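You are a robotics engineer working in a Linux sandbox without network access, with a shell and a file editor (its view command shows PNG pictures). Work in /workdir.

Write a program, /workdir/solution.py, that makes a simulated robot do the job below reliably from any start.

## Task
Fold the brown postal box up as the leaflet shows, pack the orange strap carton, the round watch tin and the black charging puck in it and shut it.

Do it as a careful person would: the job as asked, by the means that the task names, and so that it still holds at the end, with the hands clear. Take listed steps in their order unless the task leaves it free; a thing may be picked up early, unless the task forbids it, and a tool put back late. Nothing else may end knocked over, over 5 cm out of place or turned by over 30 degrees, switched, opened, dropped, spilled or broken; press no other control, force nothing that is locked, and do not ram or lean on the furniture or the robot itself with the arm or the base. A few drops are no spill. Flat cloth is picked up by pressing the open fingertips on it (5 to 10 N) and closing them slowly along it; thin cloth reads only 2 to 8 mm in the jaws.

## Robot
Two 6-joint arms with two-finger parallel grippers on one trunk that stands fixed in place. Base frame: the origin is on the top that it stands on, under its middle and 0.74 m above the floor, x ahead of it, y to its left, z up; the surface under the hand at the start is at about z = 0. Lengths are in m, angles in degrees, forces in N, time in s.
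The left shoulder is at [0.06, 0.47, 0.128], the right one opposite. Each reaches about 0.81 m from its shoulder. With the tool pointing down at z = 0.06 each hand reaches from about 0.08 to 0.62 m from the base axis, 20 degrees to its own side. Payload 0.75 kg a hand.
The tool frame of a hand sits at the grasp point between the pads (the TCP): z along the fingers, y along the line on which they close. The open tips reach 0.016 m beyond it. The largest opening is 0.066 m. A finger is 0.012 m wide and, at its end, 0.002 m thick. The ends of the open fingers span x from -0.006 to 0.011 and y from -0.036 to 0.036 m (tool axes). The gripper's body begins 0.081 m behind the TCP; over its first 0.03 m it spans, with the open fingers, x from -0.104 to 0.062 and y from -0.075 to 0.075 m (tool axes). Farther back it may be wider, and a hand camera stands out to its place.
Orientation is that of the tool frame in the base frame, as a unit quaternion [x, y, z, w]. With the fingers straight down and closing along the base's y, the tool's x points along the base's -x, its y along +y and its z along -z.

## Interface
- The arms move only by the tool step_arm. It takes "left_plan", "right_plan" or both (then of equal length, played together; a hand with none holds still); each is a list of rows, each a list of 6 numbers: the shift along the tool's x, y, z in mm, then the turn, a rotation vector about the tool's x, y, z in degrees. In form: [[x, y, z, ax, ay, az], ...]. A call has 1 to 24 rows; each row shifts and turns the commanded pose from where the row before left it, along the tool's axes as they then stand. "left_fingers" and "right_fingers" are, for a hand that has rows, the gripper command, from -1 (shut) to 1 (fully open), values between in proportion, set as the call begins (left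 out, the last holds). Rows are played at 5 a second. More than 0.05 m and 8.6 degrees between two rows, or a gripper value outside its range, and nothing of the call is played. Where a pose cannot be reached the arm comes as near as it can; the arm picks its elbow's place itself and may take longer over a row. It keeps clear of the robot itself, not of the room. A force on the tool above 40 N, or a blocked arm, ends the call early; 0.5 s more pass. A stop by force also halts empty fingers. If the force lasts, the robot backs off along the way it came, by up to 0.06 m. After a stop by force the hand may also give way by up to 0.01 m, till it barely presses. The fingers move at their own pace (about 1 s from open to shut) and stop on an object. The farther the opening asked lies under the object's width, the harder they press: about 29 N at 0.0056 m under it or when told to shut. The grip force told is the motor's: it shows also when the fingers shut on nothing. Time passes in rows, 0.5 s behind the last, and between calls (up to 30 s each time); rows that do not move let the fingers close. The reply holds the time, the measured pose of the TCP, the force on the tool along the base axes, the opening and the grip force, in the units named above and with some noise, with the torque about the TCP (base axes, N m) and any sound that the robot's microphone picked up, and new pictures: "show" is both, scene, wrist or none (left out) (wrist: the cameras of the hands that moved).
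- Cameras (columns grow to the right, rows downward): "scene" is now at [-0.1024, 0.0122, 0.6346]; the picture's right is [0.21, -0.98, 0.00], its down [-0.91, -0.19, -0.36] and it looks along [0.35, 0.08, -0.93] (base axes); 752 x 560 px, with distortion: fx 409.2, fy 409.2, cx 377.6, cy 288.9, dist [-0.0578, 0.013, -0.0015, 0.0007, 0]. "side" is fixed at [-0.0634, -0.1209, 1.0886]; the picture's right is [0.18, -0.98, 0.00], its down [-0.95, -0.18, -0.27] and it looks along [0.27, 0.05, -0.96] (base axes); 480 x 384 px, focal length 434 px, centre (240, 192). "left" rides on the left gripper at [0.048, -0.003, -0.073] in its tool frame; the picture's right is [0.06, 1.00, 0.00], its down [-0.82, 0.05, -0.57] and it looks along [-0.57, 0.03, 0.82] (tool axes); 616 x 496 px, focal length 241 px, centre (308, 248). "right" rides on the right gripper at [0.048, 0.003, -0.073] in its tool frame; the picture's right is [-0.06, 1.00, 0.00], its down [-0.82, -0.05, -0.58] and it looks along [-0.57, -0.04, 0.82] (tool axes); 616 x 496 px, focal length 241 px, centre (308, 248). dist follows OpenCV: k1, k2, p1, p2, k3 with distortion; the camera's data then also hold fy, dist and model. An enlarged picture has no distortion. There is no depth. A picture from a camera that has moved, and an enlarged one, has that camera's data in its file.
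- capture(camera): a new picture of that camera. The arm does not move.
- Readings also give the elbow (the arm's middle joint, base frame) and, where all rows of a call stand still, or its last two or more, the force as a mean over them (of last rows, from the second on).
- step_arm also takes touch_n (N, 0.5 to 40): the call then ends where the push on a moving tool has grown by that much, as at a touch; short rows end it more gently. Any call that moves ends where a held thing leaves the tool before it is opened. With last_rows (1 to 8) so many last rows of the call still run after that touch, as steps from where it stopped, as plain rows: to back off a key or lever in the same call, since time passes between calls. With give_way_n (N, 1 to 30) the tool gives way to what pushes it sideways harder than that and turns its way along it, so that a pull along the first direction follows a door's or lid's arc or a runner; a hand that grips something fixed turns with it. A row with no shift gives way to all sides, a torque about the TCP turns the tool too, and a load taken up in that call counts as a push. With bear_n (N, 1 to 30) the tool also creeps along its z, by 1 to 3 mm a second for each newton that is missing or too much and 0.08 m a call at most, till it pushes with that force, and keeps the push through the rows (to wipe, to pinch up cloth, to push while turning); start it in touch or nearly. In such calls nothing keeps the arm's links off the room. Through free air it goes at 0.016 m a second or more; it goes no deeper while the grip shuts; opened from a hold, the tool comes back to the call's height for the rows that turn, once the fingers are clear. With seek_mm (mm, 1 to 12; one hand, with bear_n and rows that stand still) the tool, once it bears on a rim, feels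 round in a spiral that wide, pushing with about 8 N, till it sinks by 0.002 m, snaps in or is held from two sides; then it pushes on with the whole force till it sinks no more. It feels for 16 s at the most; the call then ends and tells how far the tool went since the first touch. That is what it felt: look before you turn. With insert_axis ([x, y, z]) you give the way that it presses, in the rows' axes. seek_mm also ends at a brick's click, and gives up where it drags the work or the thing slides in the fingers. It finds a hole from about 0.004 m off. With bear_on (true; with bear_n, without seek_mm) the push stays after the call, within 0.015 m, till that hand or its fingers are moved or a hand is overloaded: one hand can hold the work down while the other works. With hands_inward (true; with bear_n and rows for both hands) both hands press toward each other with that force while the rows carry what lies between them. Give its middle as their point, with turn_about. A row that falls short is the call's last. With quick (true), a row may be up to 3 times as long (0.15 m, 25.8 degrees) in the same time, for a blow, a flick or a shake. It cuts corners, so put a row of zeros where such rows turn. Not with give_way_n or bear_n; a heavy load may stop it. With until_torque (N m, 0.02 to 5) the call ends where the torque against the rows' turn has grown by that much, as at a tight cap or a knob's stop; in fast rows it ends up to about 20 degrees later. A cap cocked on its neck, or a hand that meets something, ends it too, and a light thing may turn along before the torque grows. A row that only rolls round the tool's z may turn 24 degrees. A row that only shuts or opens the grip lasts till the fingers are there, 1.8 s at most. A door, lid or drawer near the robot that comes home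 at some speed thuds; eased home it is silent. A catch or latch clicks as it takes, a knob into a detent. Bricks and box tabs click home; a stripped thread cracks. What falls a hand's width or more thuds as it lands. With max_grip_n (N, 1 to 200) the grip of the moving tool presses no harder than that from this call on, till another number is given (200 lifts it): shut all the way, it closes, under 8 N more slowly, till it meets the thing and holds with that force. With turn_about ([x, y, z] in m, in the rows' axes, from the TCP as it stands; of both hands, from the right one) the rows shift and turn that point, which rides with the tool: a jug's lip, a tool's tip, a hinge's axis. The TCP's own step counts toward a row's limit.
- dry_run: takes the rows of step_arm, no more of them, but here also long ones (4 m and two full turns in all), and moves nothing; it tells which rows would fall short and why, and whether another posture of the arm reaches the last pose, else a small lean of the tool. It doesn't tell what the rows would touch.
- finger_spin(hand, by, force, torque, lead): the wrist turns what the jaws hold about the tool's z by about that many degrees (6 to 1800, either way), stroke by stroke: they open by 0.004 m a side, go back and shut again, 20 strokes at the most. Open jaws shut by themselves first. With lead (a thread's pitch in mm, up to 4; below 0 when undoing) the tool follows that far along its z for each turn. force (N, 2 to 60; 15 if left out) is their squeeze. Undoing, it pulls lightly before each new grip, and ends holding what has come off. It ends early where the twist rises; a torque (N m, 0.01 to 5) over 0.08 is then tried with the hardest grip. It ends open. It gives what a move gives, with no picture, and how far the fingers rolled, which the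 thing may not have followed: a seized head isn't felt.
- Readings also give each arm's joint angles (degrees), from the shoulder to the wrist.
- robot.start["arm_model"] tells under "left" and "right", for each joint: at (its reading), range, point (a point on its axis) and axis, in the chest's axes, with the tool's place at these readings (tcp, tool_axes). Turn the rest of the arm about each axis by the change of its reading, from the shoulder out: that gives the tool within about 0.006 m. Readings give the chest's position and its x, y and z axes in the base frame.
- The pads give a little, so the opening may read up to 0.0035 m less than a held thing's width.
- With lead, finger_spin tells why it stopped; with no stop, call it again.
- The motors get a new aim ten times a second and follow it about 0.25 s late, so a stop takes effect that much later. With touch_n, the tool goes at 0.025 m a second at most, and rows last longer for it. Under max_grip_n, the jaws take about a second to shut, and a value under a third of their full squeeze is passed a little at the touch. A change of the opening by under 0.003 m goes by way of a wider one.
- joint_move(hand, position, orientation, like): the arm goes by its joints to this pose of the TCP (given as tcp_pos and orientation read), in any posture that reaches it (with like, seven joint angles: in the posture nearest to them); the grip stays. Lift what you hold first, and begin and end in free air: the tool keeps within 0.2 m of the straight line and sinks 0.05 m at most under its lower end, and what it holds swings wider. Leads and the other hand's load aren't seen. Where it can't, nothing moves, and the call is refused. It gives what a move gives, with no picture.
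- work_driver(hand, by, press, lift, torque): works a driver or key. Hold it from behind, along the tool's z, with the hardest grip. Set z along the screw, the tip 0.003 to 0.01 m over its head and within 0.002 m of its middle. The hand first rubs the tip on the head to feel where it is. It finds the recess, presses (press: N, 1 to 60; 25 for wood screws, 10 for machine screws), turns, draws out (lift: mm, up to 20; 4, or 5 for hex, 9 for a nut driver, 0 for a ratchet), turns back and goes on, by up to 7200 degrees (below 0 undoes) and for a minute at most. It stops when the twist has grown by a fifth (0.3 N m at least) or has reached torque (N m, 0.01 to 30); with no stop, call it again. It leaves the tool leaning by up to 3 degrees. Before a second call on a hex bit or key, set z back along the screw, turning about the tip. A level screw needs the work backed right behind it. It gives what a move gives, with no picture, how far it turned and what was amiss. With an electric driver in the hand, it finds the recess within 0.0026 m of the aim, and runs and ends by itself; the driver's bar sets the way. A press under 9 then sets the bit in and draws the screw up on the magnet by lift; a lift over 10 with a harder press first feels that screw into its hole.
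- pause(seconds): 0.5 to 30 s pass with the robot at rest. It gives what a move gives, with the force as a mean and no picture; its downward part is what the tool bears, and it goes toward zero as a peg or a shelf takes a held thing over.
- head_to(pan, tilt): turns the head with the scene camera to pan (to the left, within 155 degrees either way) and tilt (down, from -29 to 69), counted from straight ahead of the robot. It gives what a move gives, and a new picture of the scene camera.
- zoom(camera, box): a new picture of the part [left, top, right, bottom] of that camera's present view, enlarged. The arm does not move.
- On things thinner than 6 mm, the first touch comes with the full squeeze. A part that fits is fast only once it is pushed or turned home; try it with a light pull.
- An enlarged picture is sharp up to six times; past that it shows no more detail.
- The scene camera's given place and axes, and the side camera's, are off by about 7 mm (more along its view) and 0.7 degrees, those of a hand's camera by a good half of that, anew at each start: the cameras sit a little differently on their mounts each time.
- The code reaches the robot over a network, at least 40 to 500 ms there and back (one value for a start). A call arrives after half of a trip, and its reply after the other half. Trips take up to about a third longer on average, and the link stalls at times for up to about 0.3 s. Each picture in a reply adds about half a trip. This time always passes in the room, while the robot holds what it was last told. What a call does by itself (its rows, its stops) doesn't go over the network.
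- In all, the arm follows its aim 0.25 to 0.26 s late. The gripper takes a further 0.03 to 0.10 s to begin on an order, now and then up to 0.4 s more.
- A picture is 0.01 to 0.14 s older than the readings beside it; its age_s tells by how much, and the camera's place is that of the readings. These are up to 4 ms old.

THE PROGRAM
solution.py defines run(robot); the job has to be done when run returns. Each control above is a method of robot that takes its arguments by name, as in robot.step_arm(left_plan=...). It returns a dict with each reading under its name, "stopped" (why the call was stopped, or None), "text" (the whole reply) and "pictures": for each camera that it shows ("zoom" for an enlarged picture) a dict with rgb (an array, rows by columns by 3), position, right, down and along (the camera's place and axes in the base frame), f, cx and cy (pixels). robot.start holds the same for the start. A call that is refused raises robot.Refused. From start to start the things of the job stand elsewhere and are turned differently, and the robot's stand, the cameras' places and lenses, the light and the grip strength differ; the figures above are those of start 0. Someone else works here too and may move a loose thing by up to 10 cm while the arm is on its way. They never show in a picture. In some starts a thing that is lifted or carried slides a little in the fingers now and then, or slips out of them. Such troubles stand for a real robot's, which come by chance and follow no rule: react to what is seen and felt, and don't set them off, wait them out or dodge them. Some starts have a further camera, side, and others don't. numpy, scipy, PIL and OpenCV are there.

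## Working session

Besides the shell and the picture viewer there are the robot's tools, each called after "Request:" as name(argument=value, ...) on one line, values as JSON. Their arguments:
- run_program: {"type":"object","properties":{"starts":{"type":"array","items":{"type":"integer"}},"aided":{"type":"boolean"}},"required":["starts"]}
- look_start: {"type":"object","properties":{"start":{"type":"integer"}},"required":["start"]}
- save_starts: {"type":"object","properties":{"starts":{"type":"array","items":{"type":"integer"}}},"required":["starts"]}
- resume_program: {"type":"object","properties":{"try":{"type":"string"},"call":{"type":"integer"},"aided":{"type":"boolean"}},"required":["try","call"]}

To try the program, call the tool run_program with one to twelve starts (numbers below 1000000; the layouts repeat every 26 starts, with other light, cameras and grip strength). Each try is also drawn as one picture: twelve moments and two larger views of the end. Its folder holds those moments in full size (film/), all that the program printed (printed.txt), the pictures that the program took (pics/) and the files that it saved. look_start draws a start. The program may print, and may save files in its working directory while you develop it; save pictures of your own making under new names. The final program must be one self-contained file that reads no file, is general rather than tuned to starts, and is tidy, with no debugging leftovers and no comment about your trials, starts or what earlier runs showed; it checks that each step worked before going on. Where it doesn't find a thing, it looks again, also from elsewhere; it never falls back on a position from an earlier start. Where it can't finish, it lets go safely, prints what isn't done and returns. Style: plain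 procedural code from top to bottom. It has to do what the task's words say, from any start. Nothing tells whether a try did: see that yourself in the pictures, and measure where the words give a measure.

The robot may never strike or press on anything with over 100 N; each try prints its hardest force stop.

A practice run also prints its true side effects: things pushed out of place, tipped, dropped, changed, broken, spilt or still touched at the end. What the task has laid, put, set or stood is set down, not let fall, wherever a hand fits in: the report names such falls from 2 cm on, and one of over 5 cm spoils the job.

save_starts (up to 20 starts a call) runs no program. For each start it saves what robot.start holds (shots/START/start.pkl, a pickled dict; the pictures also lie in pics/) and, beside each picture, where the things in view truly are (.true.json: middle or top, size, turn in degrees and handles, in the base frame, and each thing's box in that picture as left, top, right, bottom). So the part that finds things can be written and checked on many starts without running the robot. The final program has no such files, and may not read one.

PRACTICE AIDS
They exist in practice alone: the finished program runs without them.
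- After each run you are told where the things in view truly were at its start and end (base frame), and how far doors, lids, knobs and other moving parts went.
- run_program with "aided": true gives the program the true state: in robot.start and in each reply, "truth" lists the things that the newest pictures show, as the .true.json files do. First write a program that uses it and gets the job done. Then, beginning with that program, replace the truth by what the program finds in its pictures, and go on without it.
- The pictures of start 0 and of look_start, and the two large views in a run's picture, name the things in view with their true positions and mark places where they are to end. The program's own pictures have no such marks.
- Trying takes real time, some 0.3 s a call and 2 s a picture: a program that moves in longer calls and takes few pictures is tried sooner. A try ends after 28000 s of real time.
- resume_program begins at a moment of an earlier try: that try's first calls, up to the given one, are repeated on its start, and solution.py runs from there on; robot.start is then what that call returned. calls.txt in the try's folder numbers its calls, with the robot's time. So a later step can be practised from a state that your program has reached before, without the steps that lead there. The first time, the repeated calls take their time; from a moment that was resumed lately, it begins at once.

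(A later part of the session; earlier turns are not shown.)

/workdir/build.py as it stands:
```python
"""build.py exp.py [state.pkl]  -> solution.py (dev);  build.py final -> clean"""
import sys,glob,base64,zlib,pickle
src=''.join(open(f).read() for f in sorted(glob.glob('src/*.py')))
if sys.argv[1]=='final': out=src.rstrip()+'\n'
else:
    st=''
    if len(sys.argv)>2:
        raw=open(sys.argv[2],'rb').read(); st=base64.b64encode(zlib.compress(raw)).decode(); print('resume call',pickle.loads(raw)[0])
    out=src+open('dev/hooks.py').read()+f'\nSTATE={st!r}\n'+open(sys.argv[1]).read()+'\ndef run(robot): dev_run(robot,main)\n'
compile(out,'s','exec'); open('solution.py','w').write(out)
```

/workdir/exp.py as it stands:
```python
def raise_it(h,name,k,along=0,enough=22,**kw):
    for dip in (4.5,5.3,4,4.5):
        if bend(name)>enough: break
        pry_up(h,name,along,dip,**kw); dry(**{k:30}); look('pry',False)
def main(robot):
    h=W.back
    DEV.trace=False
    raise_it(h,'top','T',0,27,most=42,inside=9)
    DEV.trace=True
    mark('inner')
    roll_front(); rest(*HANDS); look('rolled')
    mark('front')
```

```bash
cd /workdir && ls && wc -l src/* dev/* exp.py build.py && cat src/10_core.py
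```

```text
build.py
dev
exp.py
pics
runs
shots
solution.py
src
start0
v
    293 src/10_core.py
    225 src/20_calib.py
     53 src/30_box.py
    177 src/40_fold.py
     42 dev/base.py
  11675 dev/cal.pkl
     66 dev/dry.py
     23 dev/geom.py
    108 dev/hooks.py
    127 dev/id_left.npy
    128 dev/id_right.npy
     27 dev/kin0.py
     43 dev/lib0.py
      4 dev/load.py
     22 dev/montage.py
     70 dev/move0.py
      9 dev/t.py
     26 dev/t1.py
     12 dev/t2.py
     13 dev/t3.py
     11 dev/t4.py
     15 dev/t_cal.py
     53 dev/vis0.py
     12 exp.py
     10 build.py
  13244 total
"""Fold a postal box with two arms, pack three goods in it and shut it.

Lengths are in mm and angles in degrees. The box frame has its origin under the middle of the
floor panel, X across the box, Y from the double front wall to the lid's hinge, and Z up.
"""
from types import SimpleNamespace

import cv2
import numpy as np
from scipy.ndimage import gaussian_filter, map_coordinates
from scipy.optimize import least_squares
from scipy.spatial.transform import Rotation

HANDS = ('left', 'right')
X, Y, Z = np.eye(3)
W = SimpleNamespace()  # the robot, its last reply, and what is known of the arms and the box


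class Failed(Exception):
    """A step of the job could not be done."""


# ---------------------------------------------------------------- geometry

def unit(v):
    return np.asarray(v, float) / np.linalg.norm(v)


def cos_sin(angle):
    return np.cos(np.radians(angle)), np.sin(np.radians(angle))


def Rx(angle):
    c, s = cos_sin(angle)
    return np.array([[1, 0, 0], [0, c, -s], [0, s, c]])


def Ry(angle):
    c, s = cos_sin(angle)
    return np.array([[c, 0, s], [0, 1, 0], [-s, 0, c]])


def Rz(angle):
    c, s = cos_sin(angle)
    return np.array([[c, -s, 0], [s, c, 0], [0, 0, 1]])


def rotvec(R):
    return np.degrees(Rotation.from_matrix(R).as_rotvec())


def turn(vector):
    return cv2.Rodrigues(np.radians(np.asarray(vector, float)))[0]


def pose(p, R=np.eye(3)):
    T = np.eye(4)
    T[:3, :3], T[:3, 3] = R, p
    return T


def inv(T):
    return pose(-T[:3, :3].T @ T[:3, 3], T[:3, :3].T)


def apply(T, p):
    return np.asarray(p, float) @ T[:3, :3].T + T[:3, 3]


def twist(x):
    return pose(x[:3], turn(x[3:6]))


def flat_pose(x, y, yaw):
    return pose([x, y, 0], Rz(yaw))


def yaw_of(T):
    return np.degrees(np.arctan2(T[1, 0], T[0, 0]))


def wrap(angle):
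    return (angle + 180) % 360 - 180


# ---------------------------------------------------------------- the arms' model

UPPER_ARM, ELBOW_OFFSET, FOREARM, HAND = 300, 59.55, 300, 199.7
STIFFNESS = np.array([100, 260, 222, 40, 90, 20.])   # N m per radian
SAG = np.array([0, .16, .17, .5, .4, 0])             # degrees per N m of weight
FRICTION = np.array([.28, .1, .44, .18, .14, .3])    # degrees that a moving joint trails by
LOAD_FRICTION = np.array([0, .095, 0, 0, 0, 0])      # more of that per N m of weight
TIP = np.array([3.5, 0, 16])                         # middle of the fingers' ends, tool frame
CORNER = np.array([8.7, 0, 16])                      # their corner on the camera's side
OPEN = 66


def chain(hand, q):
    """The tool's pose, and a point on each joint's axis and its direction."""
    shoulder = W.shoulder[hand]
    R1 = Rz(q[0])
    R2 = R1 @ Ry(q[1])
    R3 = R2 @ Ry(q[2])
    R4 = R3 @ Rz(q[3])
    R5 = R4 @ Ry(q[4])
    R6 = R5 @ Rz(q[5])
    elbow = shoulder + R2 @ [ELBOW_OFFSET, 0, UPPER_ARM]
    wrist = elbow + R3[:, 2] * FOREARM
    points = np.array([shoulder, shoulder, elbow, wrist, wrist, wrist])
    axes = np.array([R1[:, 2], R1[:, 1], R1[:, 1], R3[:, 2], R4[:, 1], R5[:, 2]])
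    return pose(wrist + R6[:, 2] * HAND, R6), points, axes


def forward(hand, q):
    return chain(hand, q)[0]


def inverse(hand, T, near):
    """The joint angles for a pose of the tool, in the posture nearest to the given angles."""
    w = T[:3, 3] - T[:3, 2] * HAND - W.shoulder[hand]
    upper, bend = np.hypot(UPPER_ARM, ELBOW_OFFSET), np.arctan2(ELBOW_OFFSET, UPPER_ARM)
    elbow = np.arccos(np.clip((w @ w - upper ** 2 - FOREARM ** 2) / (2 * upper * FOREARM), -1, 1))
    lift = np.arctan2(np.hypot(*w[:2]), w[2]) - np.arctan2(FOREARM * np.sin(elbow), upper + FOREARM * np.cos(elbow))
    arm = np.degrees([np.arctan2(w[1], w[0]), lift - bend, elbow + bend])
    M = (Rz(arm[0]) @ Ry(arm[1] + arm[2])).T @ T[:3, :3]
    options = [np.r_[arm, np.degrees([np.arctan2(s * M[1, 2], s * M[0, 2]), s * np.arccos(np.clip(M[2, 2], -1, 1)),
                                      np.arctan2(s * M[2, 1], -s * M[2, 0])])] for s in (1, -1)]
    return min(options, key=lambda q: abs(q - near).sum())


def weight_torques(T, points, axes):
    masses = [(1, points[1] + .7 * (points[2] - points[1]), .79), (2, points[2] + .35 * (points[3] - points[2]), .32),
              (3, points[2] + .84 * (points[3] - points[2]), .41), (4, apply(T, [0, 0, -153]), .12),
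              (5, apply(T, [-12, 0, -95]), .6)]
    torques = np.zeros(6)
    for joint, centre, mass in masses:
        torques[:joint + 1] -= np.cross(axes[:joint + 1], centre - points[:joint + 1])[:, 2] * 9.81 * mass / 1000
    return torques


def read_pose(reply, hand):
    return pose(np.array(reply[hand + '_tcp_pos']) * 1000, Rotation.from_quat(reply[hand + '_orientation']).as_matrix())


def read_joints(reply, hand):
    a, s = reply[hand + '_joint angles'], -1 if hand == 'left' else 1
    return inverse(hand, read_pose(reply, hand), np.array([s * a[0], a[1], a[3], s * a[4], a[5], s * a[6]]))


def true_pose(hand):
    """Where the tool is in the base frame, with the calibrated joint offsets."""
    return forward(hand, read_joints(W.reply, hand) + W.arm[hand].offset)


def opening(hand):
    return W.reply[hand + '_width'] * 1000


# ---------------------------------------------------------------- moving

def aim(azimuth, tilt, roll=0):
    """Fingers down, then tilted toward the azimuth; with no roll the hand's camera hangs underneath."""
    return Rz(azimuth) @ Ry(180 - tilt) @ Rz(roll)


def at(p, R, point=TIP, force=(0, 0, 0), frame=None):
    """A waypoint: the tool's point at p, pushing with the force; all in the box frame or the given one."""
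    frame = W.box if frame is None else frame
    point = np.array(point, float)
    return SimpleNamespace(T=frame @ pose(np.array(p, float) - R @ point, R), point=point,
                           force=frame[:3, :3] @ np.array(force, float))


def shifted(hand, shift):
    """The hand's present waypoint, shifted along the base's axes and without its push."""
    goal = W.arm[hand].goal
    return SimpleNamespace(T=pose(goal.T[:3, 3] + shift, goal.T[:3, :3]), point=goal.point, force=np.zeros(3))


def between(a, b, t):
    R = a.T[:3, :3] @ turn(t * rotvec(a.T[:3, :3].T @ b.T[:3, :3]))
    p = apply(a.T, b.point) * (1 - t) + apply(b.T, b.point) * t
    return SimpleNamespace(T=pose(p - R @ b.point, R), point=b.point, force=a.force * (1 - t) + b.force * t)


def next_row(hand, goal):
    """The row that takes the tool to the goal: the command leads by the joints' sag, friction and spring."""
    arm = W.arm[hand]
    q = inverse(hand, goal.T, arm.q + arm.offset) - arm.offset
    arm.way = np.clip(arm.way + (q - arm.q) / .1, -1, 1)
    arm.q, arm.goal = q, goal
    T, points, axes = chain(hand, q)
    weight = weight_torques(T, points, axes)
    push = np.cross(axes, apply(T, goal.point) - points) @ goal.force / 1000
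    free = np.clip(1 + goal.force[2] / 15, 0, 1)
    lead = free * (arm.bias + (FRICTION + LOAD_FRICTION * abs(weight)) * arm.way) - SAG * weight + np.degrees(push / STIFFNESS)
    command = forward(hand, q + lead)
    change = inv(arm.command) @ command
    arm.command = command
    row = np.r_[change[:3, 3], rotvec(change[:3, :3])]
    parts = int(max(np.linalg.norm(row[:3]) / 48, np.linalg.norm(row[3:]) / 8.4)) + 1
    return row, parts


def split_row(row, parts):
    step = turn(row[3:] / parts)
    return [[float(v) for v in np.r_[np.linalg.matrix_power(step.T, k) @ row[:3], row[3:]] / parts] for k in range(parts)]


def go(paths, speed=20, spin=6, grip=None, wait=0, **options):
    """Take each hand through its waypoints, all together, at most speed mm and spin degrees a row."""
    rows = {hand: [] for hand in paths}
    for i in range(max(map(len, paths.values()))):
        legs = {hand: (W.arm[hand].goal, path[min(i, len(path) - 1)]) for hand, path in paths.items()}
        count = int(np.ceil(max(max(np.linalg.norm(apply(a.T, b.point) - apply(b.T, b.point)) / speed,
                                    np.linalg.norm(rotvec(a.T[:3, :3].T @ b.T[:3, :3])) / spin,
                                    np.linalg.norm(a.force - b.force) / 3, 1) for a, b in legs.values())))
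        ease = [count - .3] if i == max(map(len, paths.values())) - 1 and speed > 8 else []
        for k in [*range(1, count), *ease, count]:
            steps = {hand: next_row(hand, between(a, b, k / count)) for hand, (a, b) in legs.items()}
            parts = max(parts for _, parts in steps.values())
            for hand, (row, _) in steps.items():
                rows[hand] += split_row(row, parts)
    play({hand: plan + [[0.] * 6] * wait for hand, plan in rows.items()}, grip, **options)


def play(rows, grip=None, **options):
    fingers = {hand + '_fingers': float(2 * width / OPEN - 1) for hand, width in (grip or {}).items()}
    for i in range(0, max(map(len, rows.values())), 24):
        W.reply = W.robot.step_arm(**{hand + '_plan': plan[i:i + 24] for hand, plan in rows.items()}, **fingers, **options)
        if W.reply['stopped']:
            raise Failed('the arm was stopped: ' + W.reply['stopped'])


def set_grip(hand, width):
    rows = 1 + int(abs(width - opening(hand)) / 15)
    play({hand: [[0.] * 6] * rows}, {hand: width})


def miss(hand):
    """How far the tool's point is from its waypoint, along the box's axes."""
    goal = W.arm[hand].goal
    return W.box[:3, :3].T @ (apply(true_pose(hand), goal.point) - apply(goal.T, goal.point))


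def settle(*hands, within=1.):
    """In free air: nudge the joints until the tools are at their waypoints."""
    for _ in range(4):
        off = [hand for hand in hands if np.linalg.norm(miss(hand)) > within]
        if not off:
            return
        for hand in off:
            arm = W.arm[hand]
            short = arm.q - read_joints(W.reply, hand)
            way = np.where(abs(short) > .04, np.sign(short), arm.way)
            arm.bias = np.clip(arm.bias + short * np.where(way * arm.way > .99, .8, .3), -.6, .6)
            arm.way = way
        go({hand: [W.arm[hand].goal] for hand in off}, wait=1)


def take_up(hand, command):
    """Begin anew from a known command."""
    arm = W.arm[hand]
    arm.command, arm.q, arm.way = command, read_joints(W.reply, hand), np.zeros(6)
    arm.goal = SimpleNamespace(T=true_pose(hand), point=TIP, force=np.zeros(3))


def resync(hand):
    """In free air: go to the waypoint by the joints, after which the commanded pose is known exactly."""
    arm = W.arm[hand]
    arm.command = forward(hand, arm.q)
    W.reply = W.robot.joint_move(hand=hand, position=(arm.command[:3, 3] / 1000).tolist(),
                                 orientation=Rotation.from_matrix(arm.command[:3, :3]).as_quat().tolist())
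    arm.bias, arm.way = np.zeros(6), np.zeros(6)


def home(hand):
    side = 1 if hand == 'left' else -1
    return at([230, 400 * side, 230], aim(-45 * side, 0), frame=np.eye(4))


def wake(robot):
    """Read the arms' data, and take both hands up and out of the head camera's way."""
    W.robot, W.reply, W.arm, W.shoulder = robot, robot.start, {}, {}
    for hand in HANDS:
        W.shoulder[hand] = (np.array(robot.start['arm_model'][hand]['point'][1]) + robot.start['chest position']) * 1000
        W.arm[hand] = SimpleNamespace(offset=np.zeros(6), bias=np.zeros(6), mount=None)
        take_up(hand, read_pose(robot.start, hand))
    back = {hand: min(0, 230 - W.arm[hand].goal.T[0, 3]) for hand in HANDS}
    go({hand: [shifted(hand, [back[hand], 0, 20]), home(hand)] for hand in HANDS}, speed=30)
    for hand in HANDS:
        resync(hand)
```

```bash
cd /workdir && cat src/30_box.py src/40_fold.py exp.py
```

```text
# ---------------------------------------------------------------- the box's model

def mirrored(half):
    return half + [(-x, y) for x, y in half[::-1]]


def make_panels():
    """Each panel's parent, a point on its hinge, the way it extends from there, and its outline when flat."""
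    panels = {
        'floor': (None, None, None, mirrored([(86.5, -71.5), (86.5, 71.5)])),
        'front': ('floor', (0, -71.5), -Y, mirrored([(87.8, -119.7), (87.8, -71.5)])),
        'top': ('front', (0, -119.7), -Y, mirrored([(84, -126.5), (84, -119.7)])),
        'inner': ('top', (0, -126.5), -Y, mirrored([(80.6, -172.3), (84, -126.5)])),
        'back': ('floor', (0, 71.5), Y, mirrored([(86.4, 71.5), (86.4, 119.5)])),
        'lid': ('back', (0, 119.5), Y, mirrored([(82, 119.5), (82, 252.6)])),
        'flap': ('lid', (0, 252.6), Y, mirrored([(77, 252.6), (65.1, 291.6)]))}
    for s in (-1, 1):
        for name, parent, hinge, way, outline in [
                ('side', 'floor', (86.5, 0), s * X, [(86.5, -68.3), (134.3, -68.3), (134.3, 68.3), (86.5, 68.3)]),
                ('front ear', ('side', s), (86.5, -68.3), -Y, [(89.7, -68.3)] + HALF_OUTLINE[1]),
                ('back ear', ('side', s), (86.5, 68.3), Y, HALF_OUTLINE[3] + [(89.7, 68.3)]),
                ('wing', 'lid', (81.7, 200), s * X, [(81.7, 126)] + HALF_OUTLINE[4][:8])]:
            panels[name, s] = (parent, (s * hinge[0], hinge[1]), way, [(s * x, y) for x, y in outline])
    return panels


PANELS = make_panels()


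def flat_hinge(name):
    """A frame on the hinge of the flat panel: the panel lies along -x and folds up about y."""
    _, (x, y), way, _ = PANELS[name]
    return pose([x, y, THICK / 2], np.stack([-way, np.cross(way, Z), Z], 1))


def folded(name, angles):
    """What takes a panel's points from their flat places to their folded ones, in the box frame."""
    if name == 'floor':
        return np.eye(4)
    hinge = flat_hinge(name)
    return folded(PANELS[name][0], angles) @ hinge @ pose([0, 0, 0], Ry(angles[name])) @ inv(hinge)


def hinge_frame(name):
    """The hinge's frame as it now stands in the base frame, fixed to the panel's parent."""
    return W.box @ folded(PANELS[name][0], W.angle) @ flat_hinge(name)


def width_of(name):
    """From a panel's hinge to its free edge; the wall top counts as one with the inner wall."""
    outline = np.array([[x, y, 0] for x, y in PANELS['inner' if name == 'top' else name][3]])
    return -apply(inv(flat_hinge(name)), outline)[:, 0].min()

# ---------------------------------------------------------------- folding

def away(hand):
    """The azimuth in the box frame along which this hand reaches in: the front hand toward the lid."""
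    return 90 if hand == W.front else -90


def rest(*hands, rise=60):
    """Take the hands straight up, and then out of the head camera's way."""
    go({hand: [shifted(hand, [0, 0, rise]), home(hand)] for hand in hands}, speed=30, spin=8)
    for hand in hands:
        resync(hand)


def slide_box(x, y, swing, front_spot):
    """Press the fingertips of both hands on the card, and slide it to that place in front of the robot."""
    target = flat_pose(x, y * W.side, 90 + W.side * (90 + swing))
    for _ in range(3):
        spots = {W.front: np.array([0, front_spot, THICK]), W.back: np.array([0, 150, THICK])}
        if max(np.linalg.norm(apply(target, p) - apply(W.box, p)) for p in spots.values()) < 9:
            return

        def finger(hand, frame, height=0, force=(0, 0, 0)):
            return at(spots[hand] + Z * height, aim(away(hand), 18), CORNER, force, frame)
        go({hand: [finger(hand, W.box, 110), finger(hand, W.box, 12)] for hand in HANDS}, speed=30,
           grip={hand: 50 for hand in HANDS})
        go({hand: [finger(hand, W.box), finger(hand, W.box, 0, -18 * Z)] for hand in HANDS}, speed=5)
        spots = {hand: spots[hand] + miss(hand) * [1, 1, 0] for hand in HANDS}
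        pull = {hand: 6 * unit(spots[hand] - apply(inv(target) @ W.box, spots[hand])) for hand in HANDS}
        W.box = target
        for _ in range(3):
            go({hand: [finger(hand, target, 0, pull[hand] - 18 * Z)] for hand in HANDS}, speed=7, spin=2)
            lag = {hand: miss(hand) * [-1, -1, 0] for hand in HANDS}
            if max(map(np.linalg.norm, lag.values())) < 3:
                break
            pull = {hand: np.clip(pull[hand] + .35 * lag[hand], -11, 11) for hand in HANDS}
        go({hand: [finger(hand, target, 0, -18 * Z), finger(hand, target, 6)] for hand in HANDS}, speed=7)
        rest(*HANDS)
        look()


def bend(name):
    """How far a panel stands up from the table, while its parent lies there."""
    return W.angle[name] + (W.angle['inner'] if name == 'top' else 0)


def jaws(hand, name, along=0):
    """Waypoint makers for jaws that close across a low hinge, leaning over its parent panel by the given angle."""
    frame = W.box @ flat_hinge(name)
    sign = np.sign(frame[:3, 1] @ (frame[:3, 3] - W.shoulder[hand] + [60, 0, 0]))

    def by_tip(x, z, lean, width, force=(0, 0, 0)):
        """By the tip on the parent's side; with a negative width, by the other."""
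        return at([x, along, z], Ry(lean) @ aim(90 * sign, 0), TIP - Y * sign * width / 2, force, frame)

    def by_middle(radius, lean, aside=0, force=(0, 0, 0)):
        return at(Ry(lean) @ [aside, along, radius], Ry(lean) @ aim(90 * sign, 25), TIP, force, frame)
    return by_tip, by_middle


def pry_up(hand, name, along, dip, most=50, inside=6.5):
    """One fingertip presses on the card beside the hinge; the other grips the low panel's edge and lifts it."""
    tip, _ = jaws(hand, name, along)
    span, top = width_of(name) * cos_sin(bend(name))[0] + inside, THICK / 2
    wide, press = min(span + 10, OPEN), -28 * Z
    go({hand: [tip(inside, 100, -2, wide), tip(inside, 10, -2, wide)]}, speed=30, grip={hand: wide})
    settle(hand, within=1.5)
    go({hand: [tip(inside, top, -2, wide), tip(inside, top, -2, wide, press)]}, speed=3)
    go({hand: [tip(inside, top, -2, span, press)]}, speed=1.5, grip={hand: span - 24}, wait=2, max_grip_n=7)
    if bend(name) < 3:
        go({hand: [tip(inside, top, -dip, span, press + 5 * X)]}, spin=1)
    for lean, squeeze, push, wait in (15, 13, 5, 0), (26, 9, 6, 5), (36, 6, 7, 0), (most, 4, 7, 18):
        go({hand: [tip(inside, top, lean, opening(hand), press + push * X)]}, spin=2, max_grip_n=squeeze, wait=wait)
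        st(hand, name, 'lean')
        if opening(hand) < span - 16:
            break
    wide = min(opening(hand) + 7, OPEN)
    go({hand: [tip(inside, top, lean, opening(hand), press / 2 + 4 * X)]})
    go({hand: [tip(inside + 1, top + 5, lean, wide)]}, speed=3, grip={hand: wide})
    go({hand: [tip(inside + 3, 35, lean, OPEN)]}, speed=10, grip={hand: OPEN}, max_grip_n=200)
    rest(hand)


def crease(hand, name, angle, along=0):
    """Take a raised panel flat between the jaws, bend it far over, and hold it there while the crease sets."""
    _, middle = jaws(hand, name, along)
    width, now = width_of(name), bend(name)
    lean = max(now - 90, -20)
    c, s = cos_sin(90 + lean - now)
    outer, inner = -width * s - 8, -15 * s / c + 10
    aside, press = (outer + inner) / 2, -6 * Z
    go({hand: [middle(90, lean, aside), middle(45, lean, aside)]}, speed=30, grip={hand: inner - outer})
    settle(hand, within=2)
    go({hand: [middle(15, lean, aside)]}, speed=8)
    st(hand, name, 'astride')
    go({hand: [middle(17, lean, 0, press)]}, speed=4, grip={hand: 0}, wait=3)
    st(hand, name, 'shut')
    go({hand: [middle(19, a, 0, press) for a in np.linspace(lean, angle - 90, 8)]}, speed=7, spin=5, wait=25)
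    st(hand, name, 'over')
    back = min(-5, .645 * (angle - 10) - 90)
    go({hand: [middle(19, a, 0, -3 * Z) for a in np.linspace(angle - 90, back, 6)]}, speed=7, spin=5)
    go({hand: [middle(21, back)]}, grip={hand: 24}, wait=2)
    rest(hand)


def hold(hand, spot, tilt=30):
    """Press the open fingertips on the card, so that the box stays where it is."""
    def finger(height, force=(0, 0, 0)):
        return at([*spot, THICK + height], aim(away(hand), tilt), CORNER, force)
    go({hand: [finger(110), finger(12)]}, speed=30, grip={hand: 44})
    go({hand: [finger(0), finger(0, -28 * Z)]}, speed=5)


def work_against(hand, holder, goal, extra, **options):
    """Go to the waypoint with an extra push, which the holding hand bears; returns the push that would have got there."""
    goal.force = goal.force + extra
    held = shifted(holder, [0, 0, 0])
    held.force = -.6 * goal.force * [1, 1, 0] - 28 * Z
    go({hand: [goal], holder: [held]}, **options)
    T, points, axes = chain(hand, W.arm[hand].q)
    levers = np.cross(axes, apply(T, goal.point) - points)
    extra = extra - .6 * np.linalg.solve(levers.T / STIFFNESS @ levers / 1000, W.box[:3, :3] @ miss(hand))
    return np.clip(extra, -8, 8)


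def twist_ear(hand, name, angle):
    """Take an ear by its top edge, turn it about its hinge with the wrist, and hold it there while the crease sets."""
    side = ('side', name[1])
    frame = W.box @ folded(side, {side: np.clip(W.angle[side], 78, 84)}) @ flat_hinge(name)
    up = np.sign(frame[2, 1])
    R = Rx(90 * up) @ Rz(180) @ Ry(-15)

    def astride(a, height=24):
        return at(Ry(a) @ [-31 - .27 * (height - 24), up * height, 0], Ry(a) @ R, frame=frame)
    now = W.angle[name]
    go({hand: [astride(now, 130), astride(now, 62)]}, speed=30, spin=8, grip={hand: 34})
    settle(hand, within=2)
    go({hand: [astride(now)]}, speed=12)
    set_grip(hand, 0)
    trace(hand, 'gripped')
    go({hand: [astride(a) for a in np.linspace(now, angle, 10)]}, spin=8, wait=22)
    trace(hand, 'ear')
    go({hand: [astride(a) for a in np.linspace(angle, 88, 5)]}, spin=8)
    set_grip(hand, 24)
    go({hand: [astride(88, 100)]})


def roll_front():
    """One finger lifts the front wall and keeps it up, while the other rolls the inner wall over the ears."""
    hand, holder = W.front, W.back
    tip, _ = jaws(hand, 'front')
    x, _, z = Ry(bend('top')) @ [-width_of('top'), 0, 0] - width_of('front') * X
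    go({hand: [tip(x - 14, 100, -45, 0), tip(x - 14, z, -45, 0)]}, speed=30, grip={hand: 0})
    settle(hand, within=1.5)
    hold(holder, (0, 35), 40)
    go({hand: [tip(x - 2, 12, -45, 0)]}, speed=4)
    trace(hand, 'wedge')
    extra = np.zeros(3)
    for x in -74, -66, -59:
        extra = work_against(hand, holder, tip(x, 12, -45, 0, 5 * X), extra, speed=4)
        trace(hand, 'x%d %s' % (x, extra), x == -59)
    for a in 22, 36, 51, 66, 81, 95:
        x, _, z = Ry(a) @ [-57, 0, 0]
        extra = work_against(hand, holder, tip(x, z, -45, 0, Ry(a + 15) @ Z * 6), extra * .7, speed=5)
        trace(hand, 'F%d %s' % (a, extra), a == 95)
    go({hand: [tip(-11, 42, -45, -44, 4 * X)]}, grip={hand: 44}, wait=2)
    trace(hand, 'spread')
    for lean, z, width, push, press in ((-45, 39, 44, 7, 2), (-30, 38, 46, 7, 4), (-15, 36, 44, 5, 7), (-5, 30, 38, 3, 8),
                                        (0, 22, 30, 2, 7), (0, 14, 21, 1, 5), (0, 8, 12, 0, 5)):
        extra = work_against(hand, holder, tip(-1.5, z, lean, -width, push * X - press * Z), extra * .7,
                             speed=4, spin=4, grip={hand: min(44, width - 2)} if lean > -20 else None, wait=2)
        trace(hand, 'w%d %s' % (width, extra), lean in (-45,-15) or width==30)
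    go({hand: [tip(-1.5, 8, 0, -10, -8 * Z)]}, grip={hand: 0}, wait=20)
    trace(hand, 'squeeze', True)
    go({hand: [tip(-1.5, 9, 0, -10)]}, grip={hand: 26}, wait=3)
    trace(hand, 'open')
def raise_it(h,name,k,along=0,enough=22,**kw):
    for dip in (4.5,5.3,4,4.5):
        if bend(name)>enough: break
        pry_up(h,name,along,dip,**kw); dry(**{k:30}); look('pry',False)
def main(robot):
    h=W.back
    DEV.trace=False
    raise_it(h,'top','T',0,27,most=42,inside=9)
    DEV.trace=True
    mark('inner')
    roll_front(); rest(*HANDS); look('rolled')
    mark('front')
```

```bash
cd /workdir && cat dev/hooks.py build.py
```

```text
# ======== dev hooks
import pickle, time, base64, zlib, traceback
np.set_printoptions(precision=1, suppress=True, linewidth=190)
DEV=SimpleNamespace(fake=False,trace=True,n=0,pics=[],log=[],shots=[])
class Proxy:
    def __init__(s,r): s._r=r
    def __getattr__(s,k):
        v=getattr(s._r,k)
        if k in ('start','Refused'): return v
        def f(**kw):
            DEV.n+=1; r=v(**kw)
            if k in ('step_arm','pause') and hasattr(W,'arm'): DEV.log.append(dict(n=DEV.n,r={a:b for a,b in r.items() if a not in ('pictures','truth')},arm={h:dict(cmd=a.command.copy(),q=a.q.copy(),way=a.way.copy(),bias=a.bias.copy(),offset=a.offset,goal=a.goal) for h,a in W.arm.items()}))
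            if 'text' in r and any(w in r['text'] for w in ('click','thud','crack','sound')): print('   SOUND',[l for l in r['text'].split('\n') if any(w in l for w in ('click','thud','crack','sound'))])
            return r
        return f
SHORT={'left side':'L','right side':'R','left front ear':'Lf','right front ear':'Rf','left back ear':'Lb','right back ear':'Rb','front wall':'F','wall top':'T','inner wall':'I','back wall':'B','lid':'lid','lid flap':'flap','left lid wing':'Lw','right lid wing':'Rw'}
def truth(r,setB=False):
    if 'truth' not in r: return ''
    t={x['name']:x for x in r['truth']}; b=t.get('brown postal box'); s=''
    if b:
        B=flat_pose(b['centre'][0]*1000,b['centre'][1]*1000,b['yaw'])
        if not hasattr(W,'gauge'): W.gauge=W.box@inv(B)
        B=W.gauge@B; D=inv(W.box)@B
        if setB: W.box=B
        s='dbox %.0f,%.0f,%.0f%s '%(D[0,3],D[1,3],yaw_of(D),' TILT %s z%s'%(b['tilt'],b['centre'][2]) if b['tilt'] else '')
    return s+' '.join('%s=%.0f'%(v,t['brown postal box '+k]['now']) for k,v in SHORT.items() if 'brown postal box '+k in t and abs(t['brown postal box '+k]['now'])>.9)
def keep(im,tag):
    im=im[:,:,::-1].copy(); cv2.putText(im,tag,(10,30),0,1,(0,0,255),2); DEV.pics.append(im)
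def peek(tag='',c=(0,0,20),w=110,setB=False,show=True):
    if DEV.fake: return
    u,v=pixels(W.scene,apply(inv(W.head)@W.box,c)); w=w*W.scene['f']/400
    z=W.robot.zoom(camera='scene',box=[int(u-w),int(v-w*.75),int(u+w),int(v+w*.75)])
    print('   #',tag,truth(z,setB))
    DEV.shots.append(dict(tag=tag,p=z['pictures']['zoom'],cam=W.head,truth=z.get('truth'),box=W.box,reply={k:v for k,v in W.reply.items() if k!='pictures'},tools={h:true_pose(h) for h in HANDS}))
    if show: keep(z['pictures']['zoom']['rgb'],tag)
    return z
def tr(tag='',setB=False): peek(tag,setB=setB,show=False)
def hpeek(h,tag='',box=None):
    if DEV.fake: return
    z=W.robot.zoom(camera=h,box=box) if box else W.robot.capture(camera=h)
    p=z['pictures']['zoom' if box else h]; print('   #',tag,truth(z)); keep(p['rgb'],tag)
    DEV.shots.append(dict(tag=tag,p=p,cam=true_pose(h)@W.arm[h].mount,truth=z.get('truth'),box=W.box,tools={h:true_pose(h) for h in HANDS},reply={k:v for k,v in W.reply.items() if k!='pictures'}))
def tell(h,tag=''):
    g=W.arm[h].goal; T=true_pose(h)
    print(tag,h[0],W.reply['time'],'want',apply(inv(W.box)@g.T,g.point),'miss',miss(h),W.box[:3,:3].T@rotvec(T[:3,:3]@g.T[:3,:3].T),'F',W.box[:3,:3].T@W.reply[h+'_wrist_force'],'w %.1f g %.1f'%(opening(h),W.reply[h+'_finger_force']))
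NAMES={'left side':('side',-1),'right side':('side',1),'left front ear':('front ear',-1),'right front ear':('front ear',1),'left back ear':('back ear',-1),'right back ear':('back ear',1),'front wall':'front','wall top':'top','inner wall':'inner','back wall':'back','lid':'lid','lid flap':'flap','left lid wing':('wing',-1),'right lid wing':('wing',1)}
def angs(a): return ' '.join('%s=%.0f'%(SHORT[k],a[v]) for k,v in NAMES.items() if abs(a.get(v,0))>1.5)
def get_truth(show=None):
    """merged truth from a few zooms"""
    t={}; first=None
    for c,w in (((0,50,20),250),((0,-100,20),60),((0,210,40),70),((0,60,20),70),((60,-80,20),35),((-60,-80,20),35),((0,-120,30),30)):
        u,v=pixels(W.scene,apply(inv(W.head)@W.box,c)); w=w*W.scene['f']/400
        z=W.robot.zoom(camera='scene',box=[int(max(0,u-w)),int(max(0,v-w*.75)),int(min(752,u+w)),int(min(560,v+w*.75))])
        first=first or z
        t.update({x['name']:x for x in z.get('truth',[])})
        if all('brown postal box '+k in t for k in NAMES) and 'brown postal box' in t: break
    a={v:t['brown postal box '+k]['now'] for k,v in NAMES.items() if 'brown postal box '+k in t}
    b=t.get('brown postal box'); B=None
    if b:
        B=flat_pose(b['centre'][0]*1000,b['centre'][1]*1000,b['yaw'])
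        if not hasattr(W,'gauge'): W.gauge=W.box@inv(B)
        B=W.gauge@B
    return B,a,t,first
def tlook(tag='',show=True):
    if DEV.fake: return
    B,a,t,z=get_truth(); D=inv(W.box)@B
    DEV.shots.append(dict(tag=tag,p=z['pictures']['zoom'],cam=W.head,tbox=B,tang=dict(a),box=W.box,ang=dict(W.angle),tools={h:true_pose(h) for h in HANDS},truth=t))
    W.box=B; W.angle.update(a); b=t['brown postal box']
    print('LOOK',tag,W.reply['time'],'box %.0f,%.0f,%.0f moved %.0f,%.0f,%.0f'%(*B[:2,3],yaw_of(B)%360,*D[:2,3],yaw_of(D)),angs(a),'TILT %s'%b['tilt'] if b['tilt'] else '')
    if show: keep(z['pictures']['zoom']['rgb'],tag)
look=tlook
def trace(h,tag,show=False):
    if DEV.fake or not DEV.trace: return
    z=W.robot.capture(camera=h)
    print(' ',tag,'miss',miss(h),'w %.0f'%opening(h),truth(z))
    if show: keep(z['pictures'][h]['rgb'],tag)
def sheet(name='sheet.jpg',cols=3,w=520):
    a=[cv2.resize(x,(w,w*3//4),interpolation=cv2.INTER_AREA) for x in DEV.pics]
    while len(a)%cols: a.append(a[0]*0)
    if a: cv2.imwrite(name,np.vstack([np.hstack(a[i:i+cols]) for i in range(0,len(a),cols)]))
def mark(name):
    if DEV.fake: return
    W.reply=W.robot.pause(seconds=.5)
    d={k:v for k,v in vars(W).items() if k not in ('robot','reply')}
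    if 'scene' in d: d['scene']=dict(d['scene'],rgb=np.zeros_like(d['scene']['rgb']))
    pickle.dump((DEV.n,d),open(f'state_{name}.pkl','wb')); print('== mark',name,'call',DEV.n,'t',W.reply['time'])
def dev_run(robot,main):
    try:
        robot=Proxy(robot)
        if STATE:
            DEV.n,d=pickle.loads(zlib.decompress(base64.b64decode(STATE))); vars(W).update(d); W.robot=robot; W.reply=robot.start
        main(robot)
    except Exception: print(traceback.format_exc()[-900:])
    finally:
        sheet(); pickle.dump(DEV.shots,open('shots.pkl','wb')); pickle.dump(DEV.log,open('log.pkl','wb'))
        print('.\n'*0)

def dry(**k):
    if DEV.fake:
        for n,v in k.items(): W.angle[NAMES[{b:a for a,b in SHORT.items()}[n]]]=v
def st(h,name,tag):
    if DEV.fake or not DEV.trace: return 0
    z=W.robot.capture(camera=h); t={x['name']:x for x in z.get('truth',[])}; k='brown postal box '+{b:a for a,b in NAMES.items()}[name]
    a=t[k]['now'] if k in t else None
    F=W.box@flat_hinge(name); T=inv(F)@true_pose(h); w=opening(h); p=sorted([apply(T,(3.5,s*w/2,16)) for s in (-1,1)],key=lambda p:p[0])
    print('  ',tag,'a',a,'phi %.1f'%np.degrees(np.arctan2(-T[0,2],-T[2,2])),'Fz',W.reply[h+'_wrist_force'][2],'in',p[1],'out',p[0][::2],'w %.1f g %.1f'%(w,W.reply[h+'_finger_force']),truth(z)[:14])
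    return a
"""build.py exp.py [state.pkl]  -> solution.py (dev);  build.py final -> clean"""
import sys,glob,base64,zlib,pickle
src=''.join(open(f).read() for f in sorted(glob.glob('src/*.py')))
if sys.argv[1]=='final': out=src.rstrip()+'\n'
else:
    st=''
    if len(sys.argv)>2:
        raw=open(sys.argv[2],'rb').read(); st=base64.b64encode(zlib.compress(raw)).decode(); print('resume call',pickle.loads(raw)[0])
    out=src+open('dev/hooks.py').read()+f'\nSTATE={st!r}\n'+open(sys.argv[1]).read()+'\ndef run(robot): dev_run(robot,main)\n'
compile(out,'s','exec'); open('solution.py','w').write(out)
```

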